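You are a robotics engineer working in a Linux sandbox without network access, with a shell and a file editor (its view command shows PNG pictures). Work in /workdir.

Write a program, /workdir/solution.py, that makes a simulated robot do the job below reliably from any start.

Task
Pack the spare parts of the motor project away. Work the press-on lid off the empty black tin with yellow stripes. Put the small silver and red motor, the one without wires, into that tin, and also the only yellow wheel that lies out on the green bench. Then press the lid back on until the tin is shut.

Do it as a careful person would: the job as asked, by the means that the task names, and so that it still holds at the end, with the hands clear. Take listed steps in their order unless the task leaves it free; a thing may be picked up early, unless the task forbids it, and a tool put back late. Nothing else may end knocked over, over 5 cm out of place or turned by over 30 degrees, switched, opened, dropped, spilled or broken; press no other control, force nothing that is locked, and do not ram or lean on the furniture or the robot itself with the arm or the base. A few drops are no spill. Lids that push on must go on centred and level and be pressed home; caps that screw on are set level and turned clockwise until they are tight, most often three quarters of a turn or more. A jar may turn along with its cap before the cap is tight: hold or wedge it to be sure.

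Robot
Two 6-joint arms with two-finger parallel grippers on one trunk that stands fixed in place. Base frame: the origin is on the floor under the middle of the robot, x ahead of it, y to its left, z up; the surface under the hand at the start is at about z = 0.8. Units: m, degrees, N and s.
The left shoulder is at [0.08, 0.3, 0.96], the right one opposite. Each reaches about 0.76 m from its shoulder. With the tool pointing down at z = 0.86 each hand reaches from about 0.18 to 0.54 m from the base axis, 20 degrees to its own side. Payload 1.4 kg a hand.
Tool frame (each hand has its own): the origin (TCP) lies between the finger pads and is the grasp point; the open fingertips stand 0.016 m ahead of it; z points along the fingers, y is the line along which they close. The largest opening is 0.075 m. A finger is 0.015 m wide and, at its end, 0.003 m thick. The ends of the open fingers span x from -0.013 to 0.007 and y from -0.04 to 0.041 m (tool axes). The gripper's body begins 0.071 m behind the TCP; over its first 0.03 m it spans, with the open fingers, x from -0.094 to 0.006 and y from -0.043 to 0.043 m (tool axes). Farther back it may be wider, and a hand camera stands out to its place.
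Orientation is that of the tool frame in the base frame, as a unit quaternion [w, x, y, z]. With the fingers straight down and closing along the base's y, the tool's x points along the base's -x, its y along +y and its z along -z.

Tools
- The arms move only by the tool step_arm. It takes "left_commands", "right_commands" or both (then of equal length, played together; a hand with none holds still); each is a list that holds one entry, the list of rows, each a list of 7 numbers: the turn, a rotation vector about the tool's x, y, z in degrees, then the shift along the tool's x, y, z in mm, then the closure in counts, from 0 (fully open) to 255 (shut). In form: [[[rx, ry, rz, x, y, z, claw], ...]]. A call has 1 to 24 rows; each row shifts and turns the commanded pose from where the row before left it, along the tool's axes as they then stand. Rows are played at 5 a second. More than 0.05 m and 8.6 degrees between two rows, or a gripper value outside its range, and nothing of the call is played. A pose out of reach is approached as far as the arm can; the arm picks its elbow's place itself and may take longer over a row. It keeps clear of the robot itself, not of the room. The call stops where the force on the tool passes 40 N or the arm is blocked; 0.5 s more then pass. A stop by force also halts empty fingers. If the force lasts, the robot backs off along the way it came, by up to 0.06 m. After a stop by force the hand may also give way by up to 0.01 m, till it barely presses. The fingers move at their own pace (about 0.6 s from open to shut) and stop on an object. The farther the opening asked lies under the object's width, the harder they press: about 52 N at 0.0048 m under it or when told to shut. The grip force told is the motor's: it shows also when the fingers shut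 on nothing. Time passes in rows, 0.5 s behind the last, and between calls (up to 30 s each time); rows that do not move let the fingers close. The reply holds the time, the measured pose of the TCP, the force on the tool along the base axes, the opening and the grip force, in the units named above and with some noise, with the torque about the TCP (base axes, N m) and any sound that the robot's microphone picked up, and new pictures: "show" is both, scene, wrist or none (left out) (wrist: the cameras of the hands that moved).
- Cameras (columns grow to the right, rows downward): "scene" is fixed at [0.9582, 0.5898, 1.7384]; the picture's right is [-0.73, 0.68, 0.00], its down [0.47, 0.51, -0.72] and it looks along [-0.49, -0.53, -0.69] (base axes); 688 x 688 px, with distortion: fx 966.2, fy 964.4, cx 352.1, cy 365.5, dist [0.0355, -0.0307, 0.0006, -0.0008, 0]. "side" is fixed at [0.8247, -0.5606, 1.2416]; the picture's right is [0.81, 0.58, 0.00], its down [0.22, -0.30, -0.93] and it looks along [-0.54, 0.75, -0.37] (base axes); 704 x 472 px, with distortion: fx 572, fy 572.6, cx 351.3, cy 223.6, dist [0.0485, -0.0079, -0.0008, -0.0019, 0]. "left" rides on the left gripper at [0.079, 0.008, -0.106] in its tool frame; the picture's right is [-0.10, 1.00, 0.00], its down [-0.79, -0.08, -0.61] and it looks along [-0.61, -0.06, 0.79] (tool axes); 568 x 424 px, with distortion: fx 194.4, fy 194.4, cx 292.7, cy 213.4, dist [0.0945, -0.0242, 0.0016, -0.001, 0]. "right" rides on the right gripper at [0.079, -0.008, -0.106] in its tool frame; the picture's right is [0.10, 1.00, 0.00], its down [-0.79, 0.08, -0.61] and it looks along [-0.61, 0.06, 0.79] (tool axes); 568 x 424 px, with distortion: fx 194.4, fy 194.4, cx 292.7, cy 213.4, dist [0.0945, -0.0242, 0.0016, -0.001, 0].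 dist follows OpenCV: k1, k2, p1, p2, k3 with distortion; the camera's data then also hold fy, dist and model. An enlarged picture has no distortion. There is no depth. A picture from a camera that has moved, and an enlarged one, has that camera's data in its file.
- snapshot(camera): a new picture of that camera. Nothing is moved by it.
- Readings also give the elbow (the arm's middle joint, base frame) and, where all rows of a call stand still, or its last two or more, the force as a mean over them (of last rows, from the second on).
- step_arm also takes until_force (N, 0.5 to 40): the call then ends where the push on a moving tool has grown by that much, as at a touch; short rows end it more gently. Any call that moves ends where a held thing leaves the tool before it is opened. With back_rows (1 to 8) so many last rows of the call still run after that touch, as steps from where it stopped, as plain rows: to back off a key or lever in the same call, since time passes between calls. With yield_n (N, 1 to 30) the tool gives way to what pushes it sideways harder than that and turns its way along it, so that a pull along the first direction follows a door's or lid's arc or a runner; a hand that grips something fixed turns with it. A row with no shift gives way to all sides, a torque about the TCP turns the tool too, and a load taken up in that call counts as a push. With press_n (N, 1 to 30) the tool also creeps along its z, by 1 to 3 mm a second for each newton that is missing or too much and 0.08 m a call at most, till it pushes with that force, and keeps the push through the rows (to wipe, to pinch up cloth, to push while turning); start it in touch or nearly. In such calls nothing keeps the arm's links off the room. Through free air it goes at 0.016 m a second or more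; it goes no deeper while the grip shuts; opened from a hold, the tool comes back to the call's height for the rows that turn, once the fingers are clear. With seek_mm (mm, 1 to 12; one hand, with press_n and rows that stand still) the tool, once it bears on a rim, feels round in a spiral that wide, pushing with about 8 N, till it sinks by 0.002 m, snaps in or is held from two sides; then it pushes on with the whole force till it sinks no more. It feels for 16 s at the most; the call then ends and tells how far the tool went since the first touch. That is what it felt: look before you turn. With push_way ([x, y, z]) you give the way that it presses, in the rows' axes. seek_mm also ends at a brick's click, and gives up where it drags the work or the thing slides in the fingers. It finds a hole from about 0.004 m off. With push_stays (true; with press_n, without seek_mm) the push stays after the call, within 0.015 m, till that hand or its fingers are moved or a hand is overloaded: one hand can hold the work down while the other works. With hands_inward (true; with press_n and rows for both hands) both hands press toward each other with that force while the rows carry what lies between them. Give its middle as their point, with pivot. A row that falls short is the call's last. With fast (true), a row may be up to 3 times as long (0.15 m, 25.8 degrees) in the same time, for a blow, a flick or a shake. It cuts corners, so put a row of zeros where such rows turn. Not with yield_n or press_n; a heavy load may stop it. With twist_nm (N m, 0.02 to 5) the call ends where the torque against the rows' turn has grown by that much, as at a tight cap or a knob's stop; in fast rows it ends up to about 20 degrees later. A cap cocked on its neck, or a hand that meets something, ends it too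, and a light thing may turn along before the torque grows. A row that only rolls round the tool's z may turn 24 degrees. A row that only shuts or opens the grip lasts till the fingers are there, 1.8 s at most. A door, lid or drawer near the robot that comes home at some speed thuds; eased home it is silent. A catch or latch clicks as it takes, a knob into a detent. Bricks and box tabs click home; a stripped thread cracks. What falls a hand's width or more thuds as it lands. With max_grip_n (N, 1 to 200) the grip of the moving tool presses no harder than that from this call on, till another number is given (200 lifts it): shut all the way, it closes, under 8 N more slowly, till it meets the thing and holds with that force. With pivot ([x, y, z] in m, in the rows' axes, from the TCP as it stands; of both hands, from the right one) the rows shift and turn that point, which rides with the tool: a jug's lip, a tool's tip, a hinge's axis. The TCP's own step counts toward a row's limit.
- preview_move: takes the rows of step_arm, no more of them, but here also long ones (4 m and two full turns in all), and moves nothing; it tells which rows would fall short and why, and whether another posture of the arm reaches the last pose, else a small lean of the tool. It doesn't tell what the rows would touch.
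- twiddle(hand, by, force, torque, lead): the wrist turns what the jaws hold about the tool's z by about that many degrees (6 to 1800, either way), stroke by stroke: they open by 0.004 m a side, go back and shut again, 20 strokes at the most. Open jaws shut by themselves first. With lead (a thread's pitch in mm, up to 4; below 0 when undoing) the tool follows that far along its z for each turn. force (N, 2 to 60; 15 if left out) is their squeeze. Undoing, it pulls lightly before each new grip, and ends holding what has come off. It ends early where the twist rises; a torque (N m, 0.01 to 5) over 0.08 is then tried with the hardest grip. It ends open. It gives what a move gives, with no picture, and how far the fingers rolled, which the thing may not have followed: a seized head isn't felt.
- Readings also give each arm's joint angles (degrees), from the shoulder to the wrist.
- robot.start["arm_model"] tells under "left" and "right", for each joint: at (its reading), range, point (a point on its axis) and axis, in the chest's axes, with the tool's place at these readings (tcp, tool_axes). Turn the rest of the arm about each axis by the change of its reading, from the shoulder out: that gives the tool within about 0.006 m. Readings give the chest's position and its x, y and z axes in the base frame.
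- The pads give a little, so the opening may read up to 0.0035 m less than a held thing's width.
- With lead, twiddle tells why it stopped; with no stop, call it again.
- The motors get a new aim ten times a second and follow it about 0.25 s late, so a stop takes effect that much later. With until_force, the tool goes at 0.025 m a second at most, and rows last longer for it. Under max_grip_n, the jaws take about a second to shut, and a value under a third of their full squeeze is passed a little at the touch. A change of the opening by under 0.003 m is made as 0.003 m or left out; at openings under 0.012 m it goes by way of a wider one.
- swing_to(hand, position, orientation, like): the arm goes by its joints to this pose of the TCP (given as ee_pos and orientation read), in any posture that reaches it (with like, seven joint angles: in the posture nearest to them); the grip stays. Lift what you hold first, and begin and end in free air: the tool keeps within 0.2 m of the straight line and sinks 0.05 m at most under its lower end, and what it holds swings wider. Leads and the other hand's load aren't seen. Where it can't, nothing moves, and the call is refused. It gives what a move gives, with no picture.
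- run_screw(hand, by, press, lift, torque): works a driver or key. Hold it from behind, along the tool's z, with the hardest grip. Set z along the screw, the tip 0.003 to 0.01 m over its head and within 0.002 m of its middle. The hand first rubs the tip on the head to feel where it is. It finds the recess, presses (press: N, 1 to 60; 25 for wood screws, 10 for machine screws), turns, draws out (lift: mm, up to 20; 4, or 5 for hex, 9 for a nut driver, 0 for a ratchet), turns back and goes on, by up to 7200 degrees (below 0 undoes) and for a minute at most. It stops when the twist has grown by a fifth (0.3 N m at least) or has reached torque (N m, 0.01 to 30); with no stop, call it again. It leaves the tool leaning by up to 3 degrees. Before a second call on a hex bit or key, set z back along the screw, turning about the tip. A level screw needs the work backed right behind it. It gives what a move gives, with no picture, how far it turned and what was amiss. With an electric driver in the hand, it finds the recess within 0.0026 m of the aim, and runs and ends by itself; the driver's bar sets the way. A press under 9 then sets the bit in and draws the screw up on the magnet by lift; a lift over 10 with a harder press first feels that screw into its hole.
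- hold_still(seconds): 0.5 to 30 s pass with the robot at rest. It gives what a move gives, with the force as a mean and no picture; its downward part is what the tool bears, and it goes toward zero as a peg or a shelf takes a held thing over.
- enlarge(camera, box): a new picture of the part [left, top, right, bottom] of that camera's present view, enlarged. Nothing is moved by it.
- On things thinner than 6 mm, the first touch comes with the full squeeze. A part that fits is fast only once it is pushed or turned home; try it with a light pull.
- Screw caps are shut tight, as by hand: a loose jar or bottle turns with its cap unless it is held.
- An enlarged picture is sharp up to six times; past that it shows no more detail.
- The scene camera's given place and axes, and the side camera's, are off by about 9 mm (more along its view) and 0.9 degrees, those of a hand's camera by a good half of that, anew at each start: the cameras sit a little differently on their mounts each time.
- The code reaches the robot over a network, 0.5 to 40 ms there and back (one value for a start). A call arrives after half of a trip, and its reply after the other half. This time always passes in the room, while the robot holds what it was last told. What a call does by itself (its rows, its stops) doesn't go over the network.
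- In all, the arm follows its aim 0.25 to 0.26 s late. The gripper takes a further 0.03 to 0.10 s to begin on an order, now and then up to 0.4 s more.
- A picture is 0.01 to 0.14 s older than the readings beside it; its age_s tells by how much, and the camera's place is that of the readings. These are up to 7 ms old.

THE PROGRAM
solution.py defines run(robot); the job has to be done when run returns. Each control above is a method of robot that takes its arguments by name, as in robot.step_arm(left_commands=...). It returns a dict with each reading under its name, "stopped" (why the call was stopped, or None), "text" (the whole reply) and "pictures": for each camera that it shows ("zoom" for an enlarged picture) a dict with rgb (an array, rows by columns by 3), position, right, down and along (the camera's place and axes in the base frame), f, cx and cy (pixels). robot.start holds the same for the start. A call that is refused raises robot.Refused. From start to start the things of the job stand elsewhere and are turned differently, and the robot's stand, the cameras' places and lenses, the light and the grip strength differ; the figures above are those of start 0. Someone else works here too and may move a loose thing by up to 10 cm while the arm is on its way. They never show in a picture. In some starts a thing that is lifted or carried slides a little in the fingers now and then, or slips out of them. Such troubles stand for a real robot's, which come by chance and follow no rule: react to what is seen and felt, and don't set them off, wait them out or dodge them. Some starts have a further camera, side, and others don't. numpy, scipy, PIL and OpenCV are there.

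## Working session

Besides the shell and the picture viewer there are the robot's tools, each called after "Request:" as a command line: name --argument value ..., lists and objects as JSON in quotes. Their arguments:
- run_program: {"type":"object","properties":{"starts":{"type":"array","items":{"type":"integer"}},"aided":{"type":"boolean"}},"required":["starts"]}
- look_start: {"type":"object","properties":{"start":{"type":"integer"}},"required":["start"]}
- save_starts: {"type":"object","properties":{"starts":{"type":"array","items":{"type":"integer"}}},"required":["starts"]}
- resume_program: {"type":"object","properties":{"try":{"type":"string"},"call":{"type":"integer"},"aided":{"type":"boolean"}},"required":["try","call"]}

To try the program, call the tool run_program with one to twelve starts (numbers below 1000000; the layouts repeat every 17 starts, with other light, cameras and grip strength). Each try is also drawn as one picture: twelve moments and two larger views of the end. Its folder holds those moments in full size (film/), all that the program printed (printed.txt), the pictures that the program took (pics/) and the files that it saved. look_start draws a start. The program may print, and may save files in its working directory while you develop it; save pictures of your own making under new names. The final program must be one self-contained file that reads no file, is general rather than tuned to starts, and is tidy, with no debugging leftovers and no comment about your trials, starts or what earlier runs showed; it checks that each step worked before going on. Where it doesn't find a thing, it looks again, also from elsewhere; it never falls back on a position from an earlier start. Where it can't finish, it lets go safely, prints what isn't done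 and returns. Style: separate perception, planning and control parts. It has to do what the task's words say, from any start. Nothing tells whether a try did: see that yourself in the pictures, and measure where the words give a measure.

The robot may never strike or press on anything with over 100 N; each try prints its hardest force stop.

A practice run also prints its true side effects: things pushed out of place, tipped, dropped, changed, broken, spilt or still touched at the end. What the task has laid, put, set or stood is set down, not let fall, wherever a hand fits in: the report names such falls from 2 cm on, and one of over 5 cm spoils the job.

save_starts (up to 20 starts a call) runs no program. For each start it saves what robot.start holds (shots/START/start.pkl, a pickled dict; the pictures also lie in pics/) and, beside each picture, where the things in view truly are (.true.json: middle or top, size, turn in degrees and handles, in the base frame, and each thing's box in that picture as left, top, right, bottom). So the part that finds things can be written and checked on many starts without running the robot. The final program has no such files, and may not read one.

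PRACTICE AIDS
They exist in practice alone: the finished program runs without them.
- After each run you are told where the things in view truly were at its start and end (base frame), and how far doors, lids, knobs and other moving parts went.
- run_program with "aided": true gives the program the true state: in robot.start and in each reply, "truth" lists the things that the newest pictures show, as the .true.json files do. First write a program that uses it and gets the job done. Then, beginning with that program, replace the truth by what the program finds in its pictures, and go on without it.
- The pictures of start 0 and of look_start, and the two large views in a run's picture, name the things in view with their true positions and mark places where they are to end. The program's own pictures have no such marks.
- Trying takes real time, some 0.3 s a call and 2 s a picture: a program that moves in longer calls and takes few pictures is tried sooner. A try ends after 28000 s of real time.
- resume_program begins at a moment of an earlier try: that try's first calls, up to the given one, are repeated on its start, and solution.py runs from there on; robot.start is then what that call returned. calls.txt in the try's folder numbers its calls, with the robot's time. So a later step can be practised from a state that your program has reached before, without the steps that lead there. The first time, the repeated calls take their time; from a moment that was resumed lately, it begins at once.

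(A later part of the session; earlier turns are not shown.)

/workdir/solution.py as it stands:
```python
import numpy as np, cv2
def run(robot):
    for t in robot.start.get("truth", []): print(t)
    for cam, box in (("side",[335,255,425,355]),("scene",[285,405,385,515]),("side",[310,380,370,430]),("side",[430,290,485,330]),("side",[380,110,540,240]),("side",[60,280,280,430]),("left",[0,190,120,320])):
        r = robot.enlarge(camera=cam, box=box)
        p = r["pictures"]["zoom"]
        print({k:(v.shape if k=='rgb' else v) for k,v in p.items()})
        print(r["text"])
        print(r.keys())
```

```bash
cd /workdir; ls -R runs; cat runs/002_start0/calls.txt; python3 - <<'E'
import cv2,glob,numpy as np
fs=sorted(glob.glob('runs/002_start0/pics/*zoom*.png'))
print(fs)
ims=[cv2.imread(f) for f in fs]
def pad(i):
    o=np.zeros((688,704,3),np.uint8); o[:i.shape[0],:i.shape[1]]=i; return o
ims=[pad(i) for i in ims]
cv2.imwrite('/tmp/a.png',np.vstack([np.hstack(ims[0:2]),np.hstack([ims[2],ims[3]])[:474],np.hstack([ims[4],ims[5]])[:474]]))
E
```

```text
runs:
002_start0

runs/002_start0:
calls.txt
film
film.png
pics
printed.txt
solution.py

runs/002_start0/film:
00_0s.png
01_0s.png
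02_0s.png
03_0s.png
04_0s.png
05_0s.png
06_0s.png
07_0s.png
08_0s.png
09_0s.png
10_0s.png
11_0s.png

runs/002_start0/pics:
000_left.json
000_left.png
000_right.json
000_right.png
000_scene.json
000_scene.png
000_side.json
000_side.png
001_zoom.json
001_zoom.png
002_zoom.json
002_zoom.png
003_zoom.json
003_zoom.png
004_zoom.json
004_zoom.png
005_zoom.json
005_zoom.png
006_zoom.json
006_zoom.png
007_zoom.json
007_zoom.png
1 0.1 s enlarge
2 0.1 s enlarge
3 0.1 s enlarge
4 0.2 s enlarge
5 0.2 s enlarge
6 0.2 s enlarge
7 0.3 s enlarge
['runs/002_start0/pics/001_zoom.png', 'runs/002_start0/pics/002_zoom.png', 'runs/002_start0/pics/003_zoom.png', 'runs/002_start0/pics/004_zoom.png', 'runs/002_start0/pics/005_zoom.png', 'runs/002_start0/pics/006_zoom.png', 'runs/002_start0/pics/007_zoom.png']
```

View /tmp/a.png

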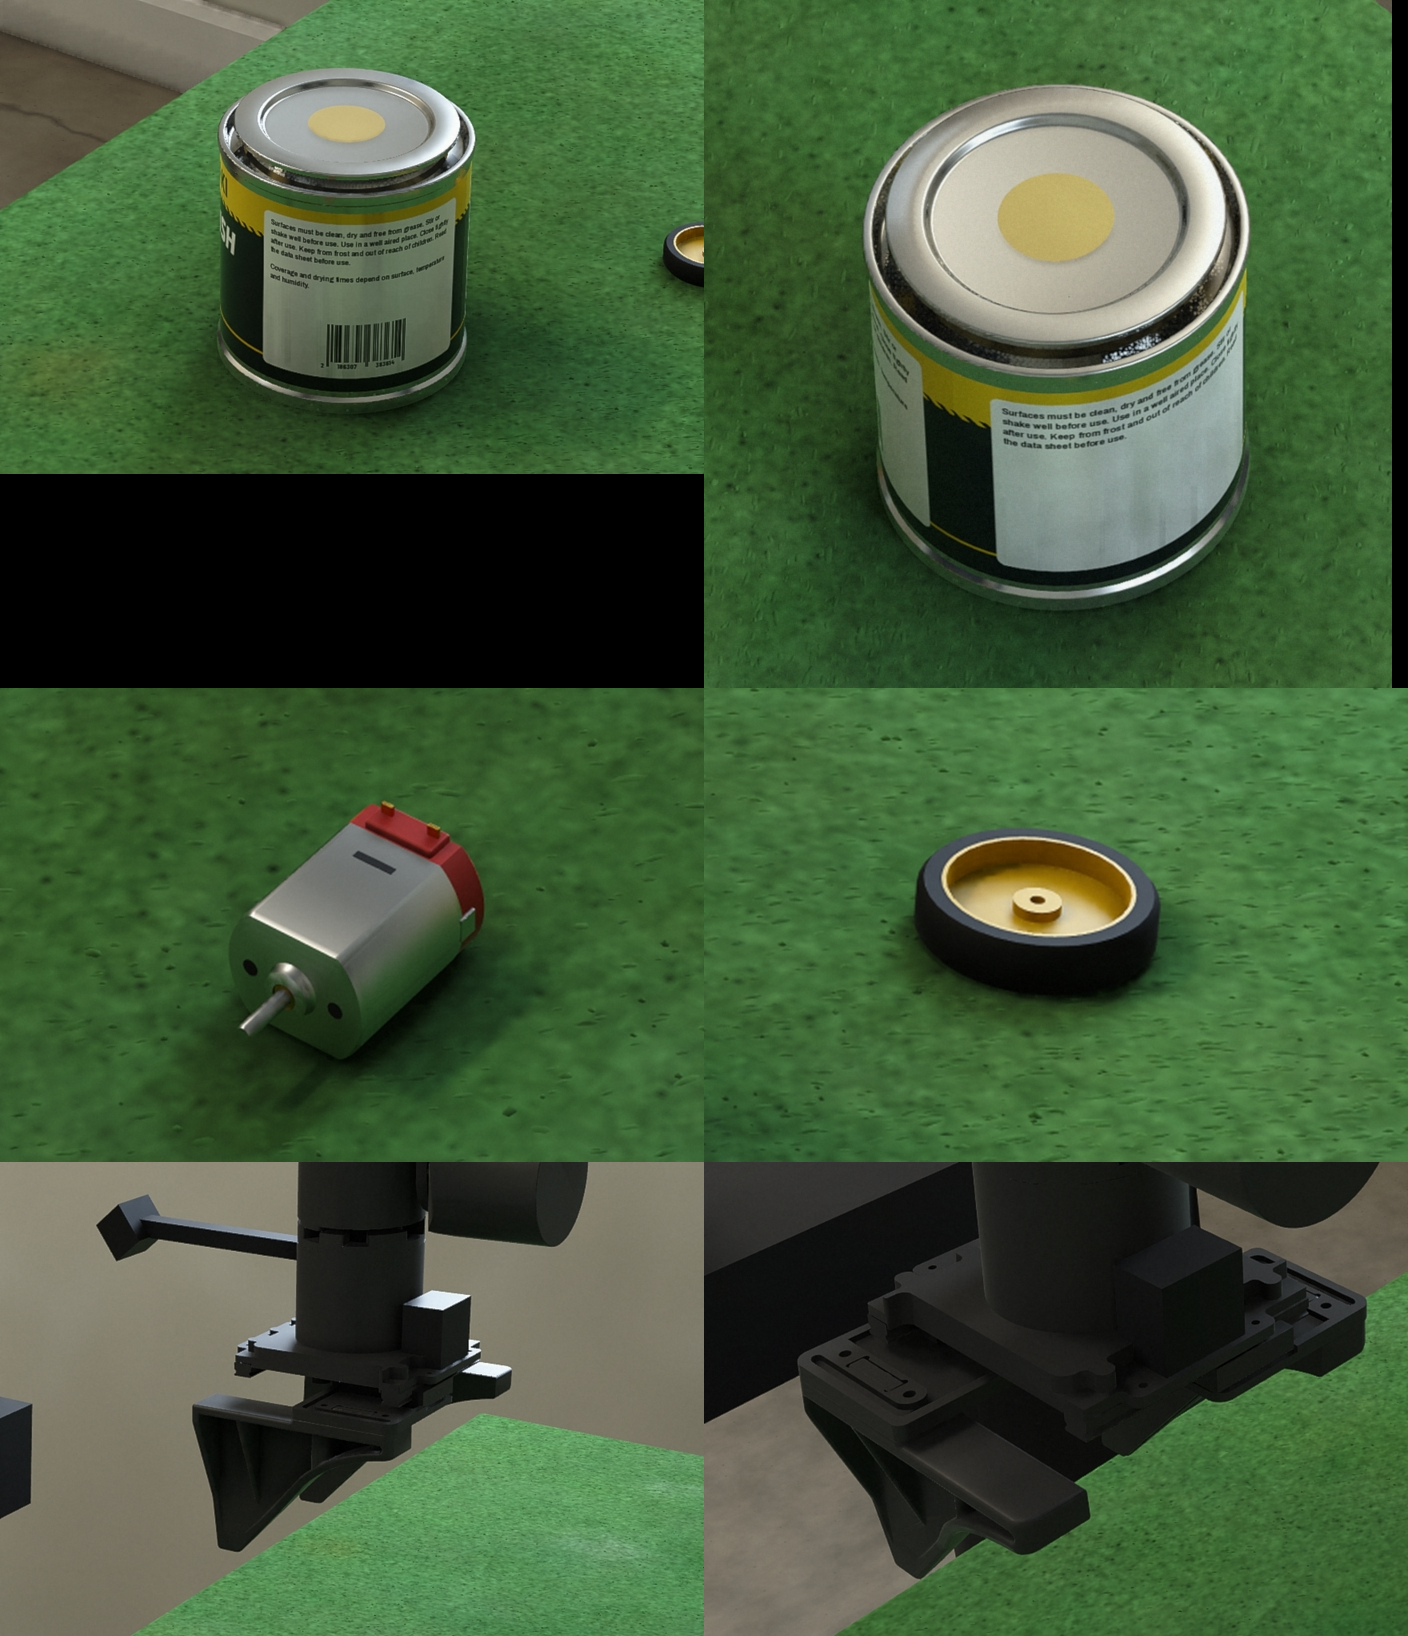

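```bash
mkdir -p /workdir/dev && cd /workdir && cat > dev/base.py <<'E'
import numpy as np, cv2, pickle
from scipy.spatial.transform import Rotation as Rot
np.set_printoptions(precision=4, suppress=True, linewidth=160)
def qmat(q): return Rot.from_quat([q[1],q[2],q[3],q[0]]).as_matrix()
def pose(r,h): return np.array(r[h+"_ee_pos"],float), qmat(r[h+"_orientation"])
def toolR(yaw,tilt):
    R0=np.diag([-1.,1,-1])
    return Rot.from_euler('z',yaw,degrees=True).as_matrix()@Rot.from_euler('y',-tilt,degrees=True).as_matrix()@R0
def rows_to(p0,R0,p1,R1,claw,step=0.03,turn=6.0,n=None):
    rv=Rot.from_matrix(R0.T@R1).as_rotvec()
    if n is None: n=int(max(1,np.ceil(np.linalg.norm(p1-p0)/step),np.ceil(np.degrees(np.linalg.norm(rv))/turn)))
    rows=[];R=R0
    for i in range(n):
        d=R.T@(p1-p0)/n*1000
        rows.append([*map(float,np.degrees(rv/n)),*map(float,d),claw])
        R=R@Rot.from_rotvec(rv/n).as_matrix()
    return rows
def err(r,h,p,R):
    pm,Rm=pose(r,h)
    return (pm-p)*1000, np.degrees(Rot.from_matrix(Rm@R.T).as_rotvec())
def show(r,h,tag=''):
    print(tag,'t',r['time_s'],r[h+'_ee_pos'],'F',r[h+'_ft_force'],'T',r[h+'_wrist_torque'],'w',r[h+'_width'],'gf',r[h+'_finger_force'],r['stopped'])
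def proj(c,P):
    d=np.asarray(P,float)-c['position']; 
    x=d@c['right']/(d@c['along']); y=d@c['down']/(d@c['along'])
    if 'dist' in c:
        k1,k2,p1,p2,k3=c['dist']; r2=x*x+y*y; k=1+k1*r2+k2*r2*r2
        x,y=x*k+2*p1*x*y+p2*(r2+2*x*x), y*k+p1*(r2+2*y*y)+2*p2*x*y
    return np.stack([c['f']*x+c['cx'],c.get('fy',c['f'])*y+c['cy']],-1)
def zoom_at(robot,cam,c,P,half):
    u=proj(c,P); d=(np.asarray(P)-c['position'])@c['along']; s=half*c['f']/d
    H,W=c['rgb'].shape[:2]
    return robot.enlarge(camera=cam,box=[int(max(0,u[0]-s)),int(max(0,u[1]-s)),int(min(W,u[0]+s)),int(min(H,u[1]+s))])['pictures']['zoom']
def truth(r,name):
    for t in r.get('truth',[]):
        if t['name']==name: return t
E
cat > dev/e1.py <<'E'
def run(robot):
    r=robot.start; h='right'; S=r['pictures']
    def step(rows,**k): return robot.step_arm(**{h+'_commands':[rows]},**k)
    p,R=pose(r,h)
    for i in range(3):
        r=step([[0,0,0,0,0,0,0]]); show(r,h,'zero')
    print(r['text'])
    for i in range(6):
        r=step([[0,0,0,0,0,-1,0]]); show(r,h,'up1')
    for i in range(6):
        r=step([[0,0,0,0,1,0,0]]); show(r,h,'y1')
    p=p+R@np.array([0,.006,-.006])
    # side-on to the side camera
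    for (P,yaw,tilt,claw) in (([0.45,-0.25,0.95],40,0,0),([0.45,-0.25,0.95],40,0,255),([0.45,-0.25,0.95],-50,0,0),([0.45,-0.25,0.95],-50,0,128),([0.45,-0.25,1.0],40,45,0)):
        P=np.array(P);R1=toolR(yaw,tilt)
        r=step(rows_to(p,R,P,R1,claw)+[[0,0,0,0,0,0,claw]]*3,show='wrist'); p,R=P,R1
        show(r,h,'moved'); print(err(r,h,p,R), r[h+'_joint angles'])
        pm,Rm=pose(r,h)
        zoom_at(robot,'side',S['side'],pm+Rm@[-0.02,0,-0.03],0.07)
        robot.enlarge(camera=h,box=[200,150,400,300])
    print(robot.preview_move(right_commands=[[[0,0,0,0,0,400,0]]])['text'])
E
cat dev/base.py dev/e1.py > solution.py
```

```text
(no output)
```

Request:
run_program --starts '[0]'

```text
start 0: the program ran to its end; ended at 26 s after 31 calls; force stops 0; side effects: none; picture: runs/003_start0/film.png
truly, at the start (base frame, m): empty wax polish tin middle [0.455, 0.015, 0.835], turned -75.0 degrees; spare motor middle [0.515, -0.152, 0.808], turned -90.0 degrees; push-on toy wheel middle [0.524, 0.12, 0.803], turned -104.0 degrees; lolly stick middle [0.603, 0.425, 0.801], turned -92.0 degrees; white motor lead middle [0.664, -0.252, 0.809]; wood offcut middle [0.63, -0.44, 0.805], turned -75.0 degrees; lolly stick middle [0.625, 0.44, 0.801], turned -87.0 degrees; lid middle [0.455, 0.015, 0.873], turned -75.0 degrees; wired motor middle [0.675, -0.223, 0.808], turned 90.0 degrees; blue motor lead middle [0.683, -0.256, 0.809]; hot glue stick middle [0.679, 0.381, 0.803], turned -171.0 degrees; hot glue stick middle [0.696, 0.365, 0.803], turned 177.0 degrees; sawn pine block middle [0.7, -0.385, 0.81], turned 5.0 degrees; wood offcut middle [0.615, -0.53, 0.805], turned -35.0 degrees; hot glue stick middle [0.717, 0.37, 0.803], turned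 4.0 degrees; ringed propeller middle [0.669, -0.083, 0.816], turned -90.0 degrees
truly, at the end (base frame, m): empty wax polish tin middle [0.455, 0.015, 0.835], turned -75.0 degrees; spare motor middle [0.515, -0.152, 0.808], turned -90.0 degrees; push-on toy wheel middle [0.524, 0.12, 0.803], turned -104.0 degrees; lolly stick middle [0.603, 0.425, 0.801], turned -92.0 degrees; white motor lead middle [0.664, -0.252, 0.809]; lolly stick middle [0.625, 0.44, 0.801], turned -87.0 degrees; lid middle [0.455, 0.015, 0.873], turned -75.0 degrees; wired motor middle [0.675, -0.223, 0.808], turned 90.0 degrees; blue motor lead middle [0.683, -0.256, 0.809]; hot glue stick middle [0.679, 0.381, 0.803], turned -171.0 degrees; wood offcut middle [0.63, -0.44, 0.805], turned -75.0 degrees; hot glue stick middle [0.696, 0.365, 0.803], turned 177.0 degrees; ringed propeller middle [0.669, -0.083, 0.816], turned -90.0 degrees; pinwheel pin middle [0.669, -0.083, 0.816], turned to 0.0 degrees (shut 0.0, open 360.0); sawn pine block middle [0.7, -0.385, 0.81], turned 5.0 degrees; hot glue stick middle [0.717, 0.37, 0.803], turned 4.0 degrees
truly, parts that move: black push-in terminal turns from 0 (shut) to 90 (open) degrees: 0 at the start, 0 to 0 on the way, 0 at the end; red spare motor shaft turns from 0 (shut) to 360 (open) degrees: 0 at the start, 0 to 0 on the way, 0 at the end; pinwheel pin turns from 0 (shut) to 360 (open) degrees: 0 at the start, 0 to 0 on the way, 0 at the end; wired motor shaft turns from 0 (shut) to 360 (open) degrees: 0 at the start, 0 to 0 on the way, 0 at the end
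right_joint angles: [0.3, 26.8, 0.0, 93.3, 59.7, 89.4, -0.2]
right_elbow: [0.1989, -0.2991, 1.196]
right joints allow a turn about the tool's z of: [120.0, -120.0]
chest position: [0.0002, -0.0001, 0.9601]
chest axes: [[1.0, 0.0, 0.0], [0.0, 1.0, 0.0], [0.0, 0.0, 1.0]]
up1 t 3.0 [0.3973, -0.2973, 0.8844] F [-4.6, -1.1, -1.3] T [0.0, -0.02, -0.03] w 0.0749 gf 0.0 None
up1 t 3.7 [0.3968, -0.2972, 0.8847] F [-2.9, -0.3, -1.2] T [0.04, -0.03, -0.02] w 0.0749 gf 0.1 None
up1 t 4.4 [0.3962, -0.2969, 0.8852] F [-2.2, 0.9, -1.0] T [0.02, -0.05, 0.02] w 0.0749 gf 0.1 None
up1 t 5.1 [0.3962, -0.2966, 0.8853] F [0.1, 0.2, -0.4] T [-0.03, -0.02, -0.01] w 0.0749 gf 0.1 None
up1 t 5.8 [0.3957, -0.2966, 0.8857] F [-2.0, 0.2, -1.1] T [0.01, -0.01, 0.0] w 0.0749 gf 0.0 None
up1 t 6.5 [0.3965, -0.2967, 0.8875] F [-1.4, -0.7, -1.1] T [-0.03, -0.06, 0.02] w 0.0749 gf 0.1 None
y1 t 7.2 [0.3967, -0.296, 0.8875] F [-3.6, 0.1, -1.7] T [0.02, -0.06, 0.02] w 0.0749 gf 0.1 None
y1 t 7.9 [0.3968, -0.2956, 0.8876] F [0.0, 0.4, 0.3] T [0.03, -0.05, 0.03] w 0.0749 gf 0.1 None
y1 t 8.7 [0.3968, -0.2954, 0.8878] F [-2.0, -0.6, -1.2] T [0.0, -0.04, 0.03] w 0.0749 gf 0.0 None
y1 t 9.4 [0.3969, -0.2946, 0.8876] F [0.8, -0.9, -0.8] T [-0.01, 0.0, 0.03] w 0.0749 gf 0.1 None
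y1 t 10.1 [0.3968, -0.2941, 0.888] F [0.2, 0.0, -0.3] T [-0.01, -0.02, 0.02] w 0.0749 gf 0.1 None
y1 t 10.8 [0.3968, -0.2932, 0.8877] F [1.0, -1.4, -0.1] T [0.03, 0.02, 0.04] w 0.0749 gf 0.0 None
moved t 13.3 [0.4494, -0.2508, 0.9516] F [-5.6, -1.7, -3.1] T [0.09, -0.04, -0.01] w 0.0749 gf 0.1 None
(array([-0.6, -0.8,  1.6]), array([ 0.4799, -0.3132, -0.4842])) [10.2, 36.7, 0.0, 62.4, 80.6, 89.6, -29.4]
moved t 15.3 [0.4496, -0.2508, 0.9517] F [-2.2, -1.3, 0.7] T [0.06, 0.0, -0.04] w 0.0 gf 40.3 None
(array([-0.4, -0.8,  1.7]), array([ 0.4797, -0.3131, -0.3764])) [10.2, 36.7, 0.0, 62.3, 80.6, 89.6, -29.4]
moved t 19.5 [0.4504, -0.2487, 0.947] F [4.9, 1.1, 1.4] T [-0.05, 0.05, -0.03] w 0.0749 gf 0.0 None
(array([ 0.4,  1.3, -3. ]), array([0.0344, 0.6164, 0.3056])) [2.4, 34.5, 0.0, 67.1, 79.0, 89.9, 52.1]
moved t 21.1 [0.4499, -0.2489, 0.9465] F [4.8, 0.8, 1.5] T [0.0, 0.02, 0.03] w 0.0378 gf 0.1 None
(array([-0.1,  1.1, -3.5]), array([0.0344, 0.6159, 0.0977])) [2.4, 34.4, 0.0, 67.4, 78.8, 90.0, 52.2]
moved t 25.7 [0.4504, -0.2498, 0.9976] F [3.0, 0.2, 1.1] T [0.02, 0.1, -0.02] w 0.0749 gf 0.1 None
(array([ 0.4,  0.2, -2.4]), array([-0.4024,  0.7766, -0.3151])) [-0.7, 2.2, 0.0, 105.4, 35.9, 63.1, -31.2]
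every row is in reach
```

```bash
cd /workdir; cat > dev/mont.py <<'E'
import sys,cv2,glob,numpy as np
def mont(fs,out,cols=3,w=500,label=True):
    ims=[]
    for f in fs:
        im=cv2.imread(f) if isinstance(f,str) else f
        s=w/im.shape[1]; im=cv2.resize(im,None,fx=s,fy=s,interpolation=cv2.INTER_AREA)
        if isinstance(f,str) and label: cv2.putText(im,f.split('/')[-1][:-4],(5,18),0,0.55,(0,255,255),2)
        ims.append(im)
    rows=[]
    for i in range(0,len(ims),cols):
        g=ims[i:i+cols]; h=max(x.shape[0] for x in g)
        r=np.zeros((h,w*cols,3),np.uint8)
        for j,x in enumerate(g): r[:x.shape[0],j*w:j*w+x.shape[1]]=x[:,:w]
        rows.append(r)
    cv2.imwrite(out,np.vstack(rows))
if __name__=='__main__':
    cols,w=int(sys.argv[1]),int(sys.argv[2])
    mont(sys.argv[3:],'/tmp/a.png',cols,w)
E
head -30 runs/003_start0/printed.txt | cut -c1-200 | head -8; ls runs/003_start0/pics/*.png; python3 - <<'E'
import sys; sys.path.insert(0,'dev')
from mont import *
fs=sorted(glob.glob('runs/003_start0/pics/*zoom.png'))
g=lambda f:(255*(cv2.imread(f)/255.)**0.6).astype(np.uint8)
mont([g(fs[i]) for i in (0,4,6,8,1,3)],'/tmp/a.png',2,700)
E
```

```text
zero t 0.8 [0.3977, -0.2968, 0.8843] F [-0.4, -0.4, -0.1] T [-0.02, 0.02, 0.0] w 0.0749 gf 0.0 None
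zero t 1.5 [0.3977, -0.2968, 0.8843] F [0.0, -0.2, 0.6] T [-0.01, 0.02, -0.01] w 0.0749 gf 0.1 None
zero t 2.2 [0.3977, -0.2968, 0.8843] F [-0.8, -0.5, -0.1] T [0.0, 0.01, -0.02] w 0.0749 gf 0.0 None
time_s: 2.2
left_ee_pos: [0.3934, 0.2995, 0.89]
left_orientation: [-0.008, 0.005, 1.0, 0.003]
left_ft_force: [-0.2, 0.0, 0.1]
left_mean force: [0.22, -0.1, 0.31]
runs/003_start0/pics/000_left.png
runs/003_start0/pics/000_right.png
runs/003_start0/pics/000_scene.png
runs/003_start0/pics/000_side.png
runs/003_start0/pics/018_right.png
runs/003_start0/pics/019_zoom.png
runs/003_start0/pics/020_zoom.png
runs/003_start0/pics/021_right.png
runs/003_start0/pics/022_zoom.png
runs/003_start0/pics/023_zoom.png
runs/003_start0/pics/024_right.png
runs/003_start0/pics/026_zoom.png
runs/003_start0/pics/027_zoom.png
runs/003_start0/pics/028_right.png
runs/003_start0/pics/029_zoom.png
runs/003_start0/pics/030_zoom.png
runs/003_start0/pics/031_right.png
runs/003_start0/pics/033_zoom.png
runs/003_start0/pics/034_zoom.png
```

View /tmp/a.png

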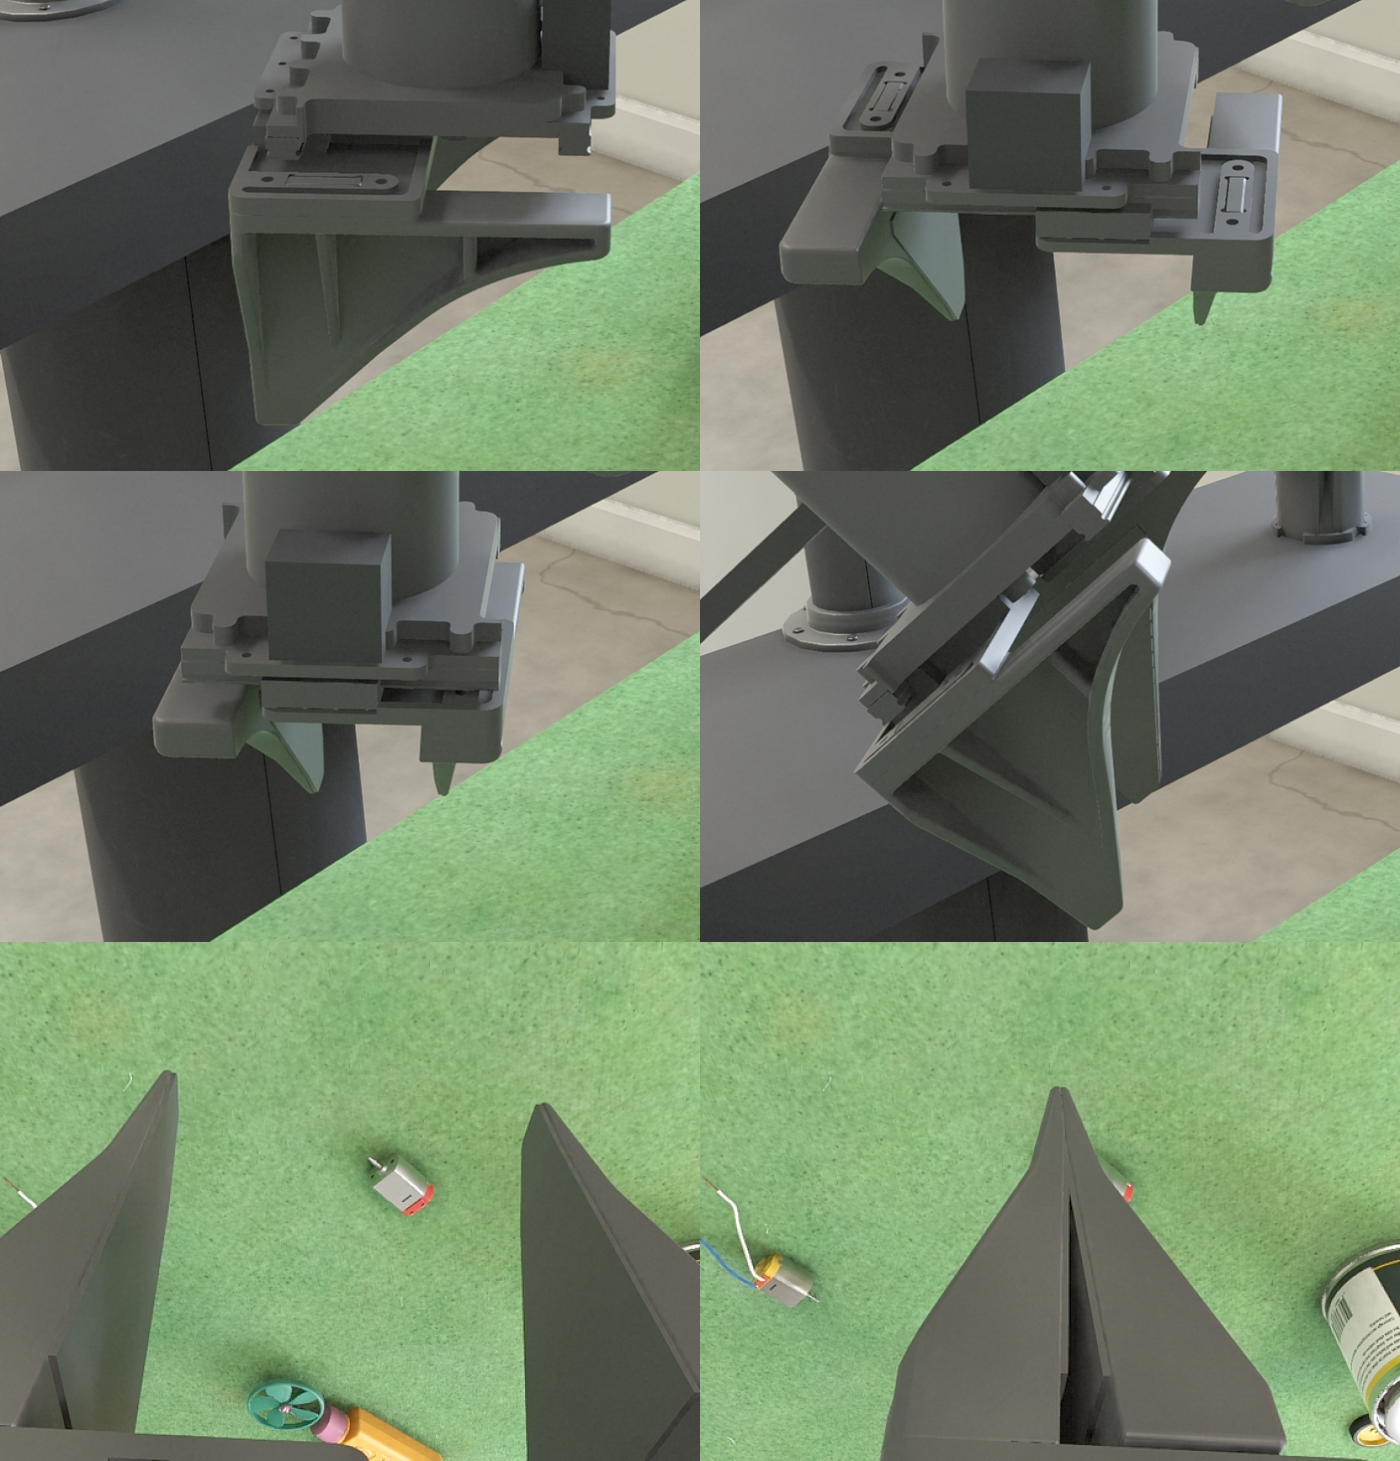

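```bash
cd /workdir; cat runs/003_start0/pics/019_zoom.json; echo; grep -n "moved" runs/003_start0/printed.txt | head -1; python3 - <<'E'
import sys,json; sys.path.insert(0,'dev')
from base import *
def cam(f):
    c=json.load(open(f)); return {k:(np.array(v) if isinstance(v,list) else v) for k,v in c.items()}
def bp(c,uv,p,R,y):
    d=c['along']+c['right']*(uv[0]-c['cx'])/c['f']+c['down']*(uv[1]-c['cy'])/c['f']
    o=R.T@(c['position']-p); d=R.T@d
    return (o+d*(y-o[1])/d[1])*1000
s=704/700
c=cam('runs/003_start0/pics/019_zoom.json'); p=np.array([0.4494, -0.2508, 0.9516]);R=toolR(40,0)
for uv,y in [((258,424),-.039),((298,424),-.039),((252,380),-.04),((350,378),-.039),((400,335),-.039),((470,285),-.039),((232,215),-.058),((236,262),-.056),((605,258),-.058),((610,224),-.058)]:
    print(uv,bp(c,np.array(uv)*s,p,R,y))
c=cam('runs/003_start0/pics/033_zoom.json'); p=np.array([0.4504, -0.2498, 0.9976]);R=toolR(40,45)
for uv,y in [((1095,928),-.039),((1122,908),-.039),((1120,850),-.039),((1115,780),-.039),((1108,700),-.039),((1000,868),-.046),((895,812),-.056),((857,770),-.058),((1170,565),-.058)]:
    print(uv,bp(c,(np.array(uv)-[700,471])*s,p,R,y))
E
python3 - <<'E'
import cv2,numpy as np
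a=cv2.imread('/workdir/runs/003_start0/pics/018_right.png');b=cv2.imread('/workdir/runs/003_start0/pics/031_right.png')
cv2.imwrite('/tmp/a.png',np.hstack([a,b]))
E
```

```text
{"position": [0.8247, -0.5606, 1.2416], "right": [0.8126, 0.5828, 0.0], "down": [0.2185, -0.3046, -0.9271], "along": [-0.5403, 0.7534, -0.3749], "f": 1813.4, "cx": 708.7, "cy": 20.8, "age_s": 0.026}
38:moved t 13.3 [0.4494, -0.2508, 0.9516] F [-5.6, -1.7, -3.1] T [0.09, -0.04, -0.01] w 0.0749 gf 0.1 None
(258, 424) [  5.2044 -39.       7.7392]
(298, 424) [ -5.9449 -39.       8.3234]
(252, 380) [  5.3092 -40.      -7.56  ]
(350, 378) [-21.6206 -39.      -6.2248]
(400, 335) [-36.4194 -39.     -19.5843]
(470, 285) [-56.5974 -39.     -34.7139]
(232, 215) [  1.9179 -58.     -69.1186]
(236, 262) [  2.6574 -56.     -54.1874]
(605, 258) [-93.8718 -58.     -52.3642]
(610, 224) [-95.3956 -58.     -62.4932]
(1095, 928) [  6.7459 -39.      17.1956]
(1122, 908) [ -3.4473 -39.      18.5571]
(1120, 850) [-17.3748 -39.       5.9094]
(1115, 780) [-33.189  -39.      -9.4096]
(1108, 700) [-50.3879 -39.     -26.5513]
(1000, 868) [  5.7521 -46.     -16.4693]
(895, 812) [  5.5912 -56.     -49.5661]
(857, 770) [  1.2788 -58.     -64.5936]
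(1170, 565) [-97.4355 -58.     -43.119 ]
```

View /tmp/a.png

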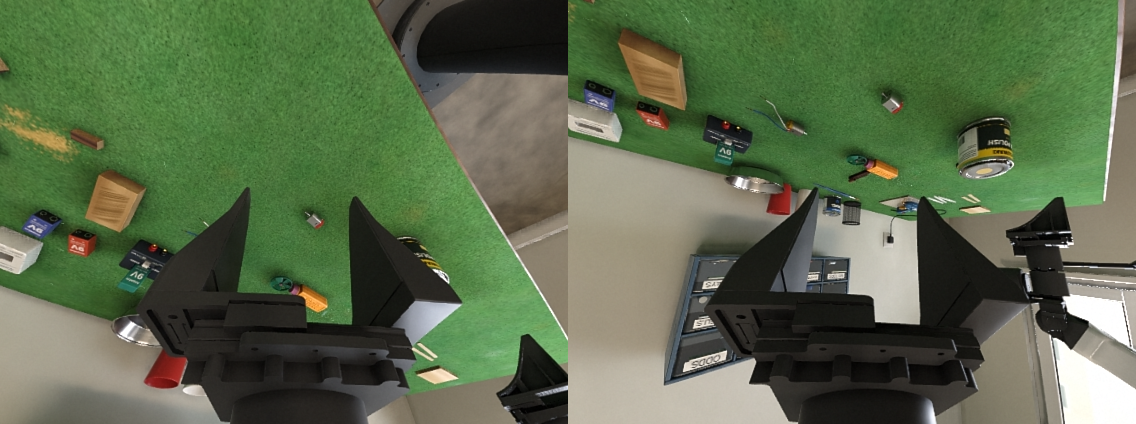

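```bash
cd /workdir; cat >> dev/base.py <<'E'
def loadcam(f):
    import json
    c=json.load(open(f[:-4]+'.json')); c={k:(np.array(v) if isinstance(v,list) else v) for k,v in c.items()}
    c['rgb']=cv2.imread(f)[:,:,::-1].copy(); return c
E
cat > dev/e2.py <<'E'
def run(robot):
    r=robot.start; h='right'; S=r['pictures']
    def step(rows,**k): return robot.step_arm(**{h+'_commands':[rows]},**k)
    p,R=pose(r,h)
    P=np.array([0.43,-0.1,0.93]);R1=toolR(38,10)
    r=step(rows_to(p,R,P,R1,128)+[[0,0,0,0,0,0,128]]*3); p,R=P,R1
    pm,Rm=pose(r,h); print(list(pm),r[h+'_orientation'],r[h+'_joint angles'])
    zoom_at(robot,'side',S['side'],pm+Rm@[-0.02,0,-0.1],0.14)
    zoom_at(robot,'side',S['side'],pm+Rm@[0.09,0,-0.12],0.04)
    R1=toolR(-42,-15)
    r=step(rows_to(p,R,P,R1,128)+[[0,0,0,0,0,0,128]]*3); p,R=P,R1
    pm,Rm=pose(r,h); print(list(pm),r[h+'_orientation'],r[h+'_joint angles'])
    zoom_at(robot,'side',S['side'],pm+Rm@[-0.02,0,-0.04],0.07)
E
cat dev/base.py dev/e2.py > solution.py
```

```text
(no output)
```

Request:
run_program --starts '[0]'

```text
start 0: the program ran to its end; ended at 7 s after 5 calls; force stops 0; side effects: none; picture: runs/004_start0/film.png
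truly, at the start (base frame, m): empty wax polish tin middle [0.455, 0.015, 0.835], turned -75.0 degrees; spare motor middle [0.515, -0.152, 0.808], turned -90.0 degrees; push-on toy wheel middle [0.524, 0.12, 0.803], turned -104.0 degrees; lolly stick middle [0.603, 0.425, 0.801], turned -92.0 degrees; white motor lead middle [0.664, -0.252, 0.809]; wood offcut middle [0.63, -0.44, 0.805], turned -75.0 degrees; lolly stick middle [0.625, 0.44, 0.801], turned -87.0 degrees; lid middle [0.455, 0.015, 0.873], turned -75.0 degrees; wired motor middle [0.675, -0.223, 0.808], turned 90.0 degrees; blue motor lead middle [0.683, -0.256, 0.809]; hot glue stick middle [0.679, 0.381, 0.803], turned -171.0 degrees; hot glue stick middle [0.696, 0.365, 0.803], turned 177.0 degrees; sawn pine block middle [0.7, -0.385, 0.81], turned 5.0 degrees; wood offcut middle [0.615, -0.53, 0.805], turned -35.0 degrees; hot glue stick middle [0.717, 0.37, 0.803], turned 4.0 degrees; ringed propeller middle [0.669, -0.083, 0.816], turned -90.0 degrees
truly, at the end (base frame, m): empty wax polish tin middle [0.455, 0.015, 0.835], turned -75.0 degrees; spare motor middle [0.515, -0.152, 0.808], turned -90.0 degrees; push-on toy wheel middle [0.524, 0.12, 0.803], turned -104.0 degrees; lid middle [0.455, 0.015, 0.873], turned -75.0 degrees; ringed propeller middle [0.669, -0.083, 0.816], turned -90.0 degrees; lolly stick middle [0.603, 0.425, 0.801], turned -92.0 degrees; stalked bottle cap middle [0.671, -0.064, 0.81], turned 89.0 degrees; toy phone bottle middle [0.668, -0.003, 0.81], turned 87.0 degrees; lolly stick middle [0.625, 0.44, 0.801], turned -87.0 degrees; wired motor middle [0.675, -0.223, 0.808], turned 90.0 degrees; white motor lead middle [0.664, -0.252, 0.809]; hot glue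 stick middle [0.679, 0.381, 0.803], turned -171.0 degrees; blue motor lead middle [0.683, -0.256, 0.809]; hot glue stick middle [0.696, 0.365, 0.803], turned 177.0 degrees; hot glue stick middle [0.717, 0.37, 0.803], turned 4.0 degrees; notched wooden stick middle [0.748, -0.001, 0.809], turned -90.0 degrees
[np.float64(0.4302), np.float64(-0.1015), np.float64(0.9311)] [0.084, -0.321, 0.943, 0.028] [28.5, 34.2, 0.0, 70.2, 65.5, 88.5, -8.9]
[np.float64(0.4332), np.float64(-0.0986), np.float64(0.929)] [-0.115, 0.351, 0.928, 0.049] [18.4, 47.6, 0.0, 52.8, 86.4, 77.4, 59.2]
```

```bash
cd /workdir; cat runs/004_start0/printed.txt;  python3 - <<'E'
import sys; sys.path.insert(0,'dev')
from mont import *
from base import *
import re
fs=sorted(glob.glob('runs/004_start0/pics/*zoom.png'))
L=open('runs/004_start0/printed.txt').read().replace('np.float64','').splitlines()
ps=[eval('['+l.replace('] [','],[')+']') for l in L if l.startswith('[')]
out=[]
for f,k in ((fs[0],0),(fs[2],1)):
    c=loadcam(f); p=np.array(ps[k][0]);R=qmat(ps[k][1])
    im=(255*(cv2.imread(f)/255.)**0.55).astype(np.uint8); im=cv2.resize(im,None,fx=2,fy=2)
    for a in range(-160,141,20):
        for b in range(-240,21,20):
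            P=[a,0,b] if k==0 else [0,a,b]
            u=proj(c,p+R@np.array(P)/1000)*2
            if np.all(np.abs(u)<5000): cv2.circle(im,tuple(int(x) for x in u),4 if a==0 or b==0 else 2,(0,0,255) if (a%100==0 or b%100==0) else (0,255,255),-1)
    out.append(im)
mont(out,'/tmp/a.png',1,1100)
E
```

```text
[np.float64(0.4302), np.float64(-0.1015), np.float64(0.9311)] [0.084, -0.321, 0.943, 0.028] [28.5, 34.2, 0.0, 70.2, 65.5, 88.5, -8.9]
[np.float64(0.4332), np.float64(-0.0986), np.float64(0.929)] [-0.115, 0.351, 0.928, 0.049] [18.4, 47.6, 0.0, 52.8, 86.4, 77.4, 59.2]
```

View /tmp/a.png

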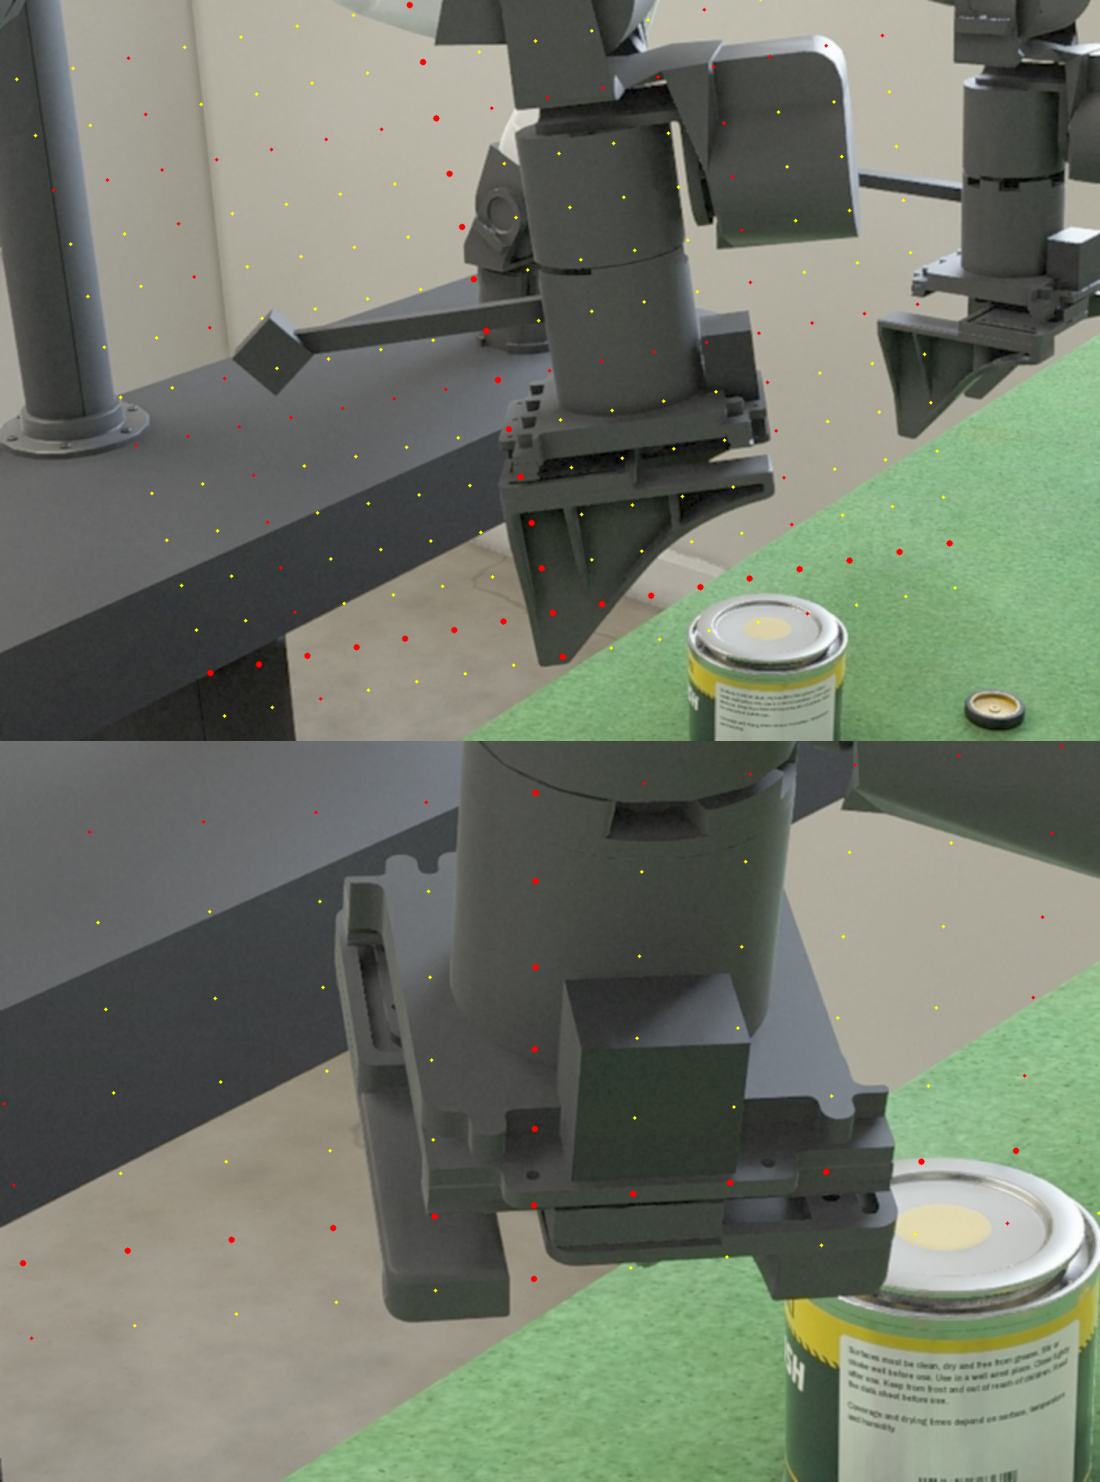

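```bash
cd /workdir; cat > dev/geo.py <<'E'
import sys; sys.path.insert(0,'/workdir/dev')
from base import *
from scipy.spatial import cKDTree
def box(x,y,z,s=5):
    g=[np.linspace(a,b,max(2,int((b-a)/s)+2)) for a,b in (x,y,z)]
    P=np.stack(np.meshgrid(*g),-1).reshape(-1,3)
    on=np.zeros(len(P),bool)
    for i,(a,b) in enumerate((x,y,z)): on|=(P[:,i]==a)|(P[:,i]==b)
    return P[on]
def hand(w):
    pts=[]
    for d in np.arange(0,81,4):
        lo=max(-95,-5-1.07*d) if d<50 else -95
        th=min(3+0.25*d,21)
        for x in np.linspace(lo,6,int((6-lo)/4)+2):
            for y in np.linspace(0,th,max(2,int(th/5)+1)):
                pts+= [[x,w/2+y,16-d],[x,-w/2-y,16-d]]
    pts=[np.array(pts),box((-94,6),(-43,43),(-85,-66)),box((-96,-72),(-14,14),(-112,-85)),box((64,94),(-20,20),(-121,-91),7),box((-15,70),(-5,5),(-130,-108),7),box((-75,-14),(-30,30),(-200,-85),8)]
    return np.vstack(pts)
if __name__=='__main__':
    A=hand(71);B=hand(75)
    for dpsi in (60,75,90,105,120,135,150,165,180):
      best=[]
      for tH in (45,50,55,60,65,70):
        RH=toolR(0,tH); P=(A-[0,0,16])@RH.T
        hH=max(12,8-P[:,2].min()); P=P+[5,0,hH]
        T=cKDTree(P); row=[]
        for tL in (0,10,20,30,40,50):
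            Q=(B-[6 if tL>5 else 0,0,16])@toolR(dpsi,tL).T+[0,0,72]
            row.append(int(T.query(Q)[0].min()))
        print(dpsi,'tH',tH,'h',int(hH),row)
E
python3 dev/geo.py
```

```text
60 tH 45 h 12 [0, 0, 0, 0, 0, 0]
60 tH 50 h 12 [0, 0, 0, 0, 0, 0]
60 tH 55 h 23 [0, 0, 0, 0, 0, 0]
60 tH 60 h 35 [0, 0, 0, 0, 0, 0]
60 tH 65 h 47 [0, 0, 0, 0, 0, 0]
60 tH 70 h 59 [0, 0, 0, 0, 0, 0]
75 tH 45 h 12 [0, 0, 0, 0, 0, 0]
75 tH 50 h 12 [0, 0, 0, 0, 0, 0]
75 tH 55 h 23 [0, 0, 0, 0, 0, 0]
75 tH 60 h 35 [0, 0, 0, 0, 0, 0]
75 tH 65 h 47 [0, 0, 0, 0, 0, 0]
75 tH 70 h 59 [0, 0, 0, 0, 0, 0]
90 tH 45 h 12 [1, 0, 0, 0, 0, 0]
90 tH 50 h 12 [0, 0, 0, 0, 0, 0]
90 tH 55 h 23 [0, 0, 0, 0, 0, 0]
90 tH 60 h 35 [0, 0, 0, 0, 0, 0]
90 tH 65 h 47 [0, 0, 0, 0, 0, 0]
90 tH 70 h 59 [0, 0, 0, 0, 0, 0]
105 tH 45 h 12 [0, 0, 0, 0, 0, 0]
105 tH 50 h 12 [0, 0, 0, 0, 0, 0]
105 tH 55 h 23 [0, 0, 0, 0, 0, 0]
105 tH 60 h 35 [0, 0, 0, 0, 0, 0]
105 tH 65 h 47 [0, 0, 0, 0, 0, 0]
105 tH 70 h 59 [0, 0, 0, 0, 0, 0]
120 tH 45 h 12 [0, 0, 0, 0, 0, 0]
120 tH 50 h 12 [0, 0, 0, 0, 0, 0]
120 tH 55 h 23 [0, 0, 0, 0, 0, 0]
120 tH 60 h 35 [0, 0, 0, 0, 0, 0]
120 tH 65 h 47 [0, 0, 0, 0, 0, 0]
120 tH 70 h 59 [0, 0, 0, 0, 0, 0]
135 tH 45 h 12 [0, 0, 0, 0, 0, 0]
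135 tH 50 h 12 [0, 0, 0, 0, 0, 0]
135 tH 55 h 23 [0, 0, 0, 0, 0, 0]
135 tH 60 h 35 [0, 0, 0, 0, 0, 0]
135 tH 65 h 47 [0, 0, 0, 0, 0, 0]
135 tH 70 h 59 [0, 0, 0, 0, 0, 0]
150 tH 45 h 12 [0, 0, 0, 0, 0, 0]
150 tH 50 h 12 [0, 0, 0, 0, 0, 0]
150 tH 55 h 23 [0, 0, 0, 0, 0, 0]
150 tH 60 h 35 [0, 0, 0, 0, 0, 0]
150 tH 65 h 47 [0, 0, 0, 0, 0, 0]
150 tH 70 h 59 [0, 0, 0, 0, 0, 0]
165 tH 45 h 12 [0, 0, 0, 0, 0, 0]
165 tH 50 h 12 [0, 0, 0, 0, 0, 0]
165 tH 55 h 23 [0, 0, 0, 0, 0, 0]
165 tH 60 h 35 [0, 0, 0, 0, 0, 0]
165 tH 65 h 47 [0, 0, 0, 0, 0, 0]
165 tH 70 h 59 [0, 0, 0, 0, 0, 0]
180 tH 45 h 12 [0, 0, 0, 0, 0, 0]
180 tH 50 h 12 [0, 0, 0, 0, 0, 0]
180 tH 55 h 23 [0, 0, 0, 0, 0, 0]
180 tH 60 h 35 [0, 0, 0, 0, 0, 0]
180 tH 65 h 47 [0, 0, 0, 0, 0, 1]
180 tH 70 h 59 [0, 0, 0, 0, 0, 0]
```

```bash
cd /workdir; python3 - <<'E'
import re
s=open('dev/geo.py').read()
s=s.replace("lo=max(-95,-5-1.07*d) if d<50 else -95","lo=np.interp(d,[0,43,55,61],[-5,-51,-72,-95])")
s=s[:s.index("if __name__")]+'''
if __name__=='__main__':
    A=hand(71);B=hand(75)
    for dpsi in (0,15,30,45):
      for tH in (45,50,55,60,65):
        RH=toolR(0,tH); P=(A-[0,0,16])@RH.T
        hH=max(12,10-P[:,2].min()); P=P+[0,0,hH]
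        T=cKDTree(P); row=[]
        for tL in (0,-10,-15,-20,-25,-30,-40):
            Q=(B-[-3 if tL<-5 else 0,0,16])@toolR(dpsi,tL).T+[0,0,72]
            row.append(int(T.query(Q)[0].min()))
        print(dpsi,'tH',tH,'h',int(hH),row)
'''
open('dev/geo.py','w').write(s)
E
python3 dev/geo.py
```

```text
0 tH 45 h 14 [0, 0, 0, 0, 0, 0, 0]
0 tH 50 h 14 [0, 0, 0, 0, 0, 1, 1]
0 tH 55 h 25 [0, 0, 0, 0, 0, 1, 0]
0 tH 60 h 37 [1, 1, 1, 1, 2, 2, 2]
0 tH 65 h 49 [0, 1, 1, 1, 2, 2, 2]
15 tH 45 h 14 [0, 0, 0, 0, 0, 0, 0]
15 tH 50 h 14 [0, 0, 0, 0, 0, 0, 0]
15 tH 55 h 25 [0, 0, 0, 0, 0, 0, 0]
15 tH 60 h 37 [0, 0, 0, 0, 0, 0, 1]
15 tH 65 h 49 [0, 0, 0, 0, 0, 0, 0]
30 tH 45 h 14 [0, 0, 0, 0, 0, 0, 0]
30 tH 50 h 14 [0, 0, 0, 0, 0, 0, 0]
30 tH 55 h 25 [0, 0, 0, 0, 0, 0, 0]
30 tH 60 h 37 [0, 0, 0, 0, 0, 0, 0]
30 tH 65 h 49 [0, 0, 0, 0, 0, 0, 0]
45 tH 45 h 14 [0, 0, 0, 0, 0, 0, 0]
45 tH 50 h 14 [0, 0, 0, 0, 0, 0, 0]
45 tH 55 h 25 [0, 0, 0, 0, 0, 0, 0]
45 tH 60 h 37 [0, 0, 0, 0, 0, 0, 0]
45 tH 65 h 49 [0, 0, 0, 0, 0, 0, 0]
```

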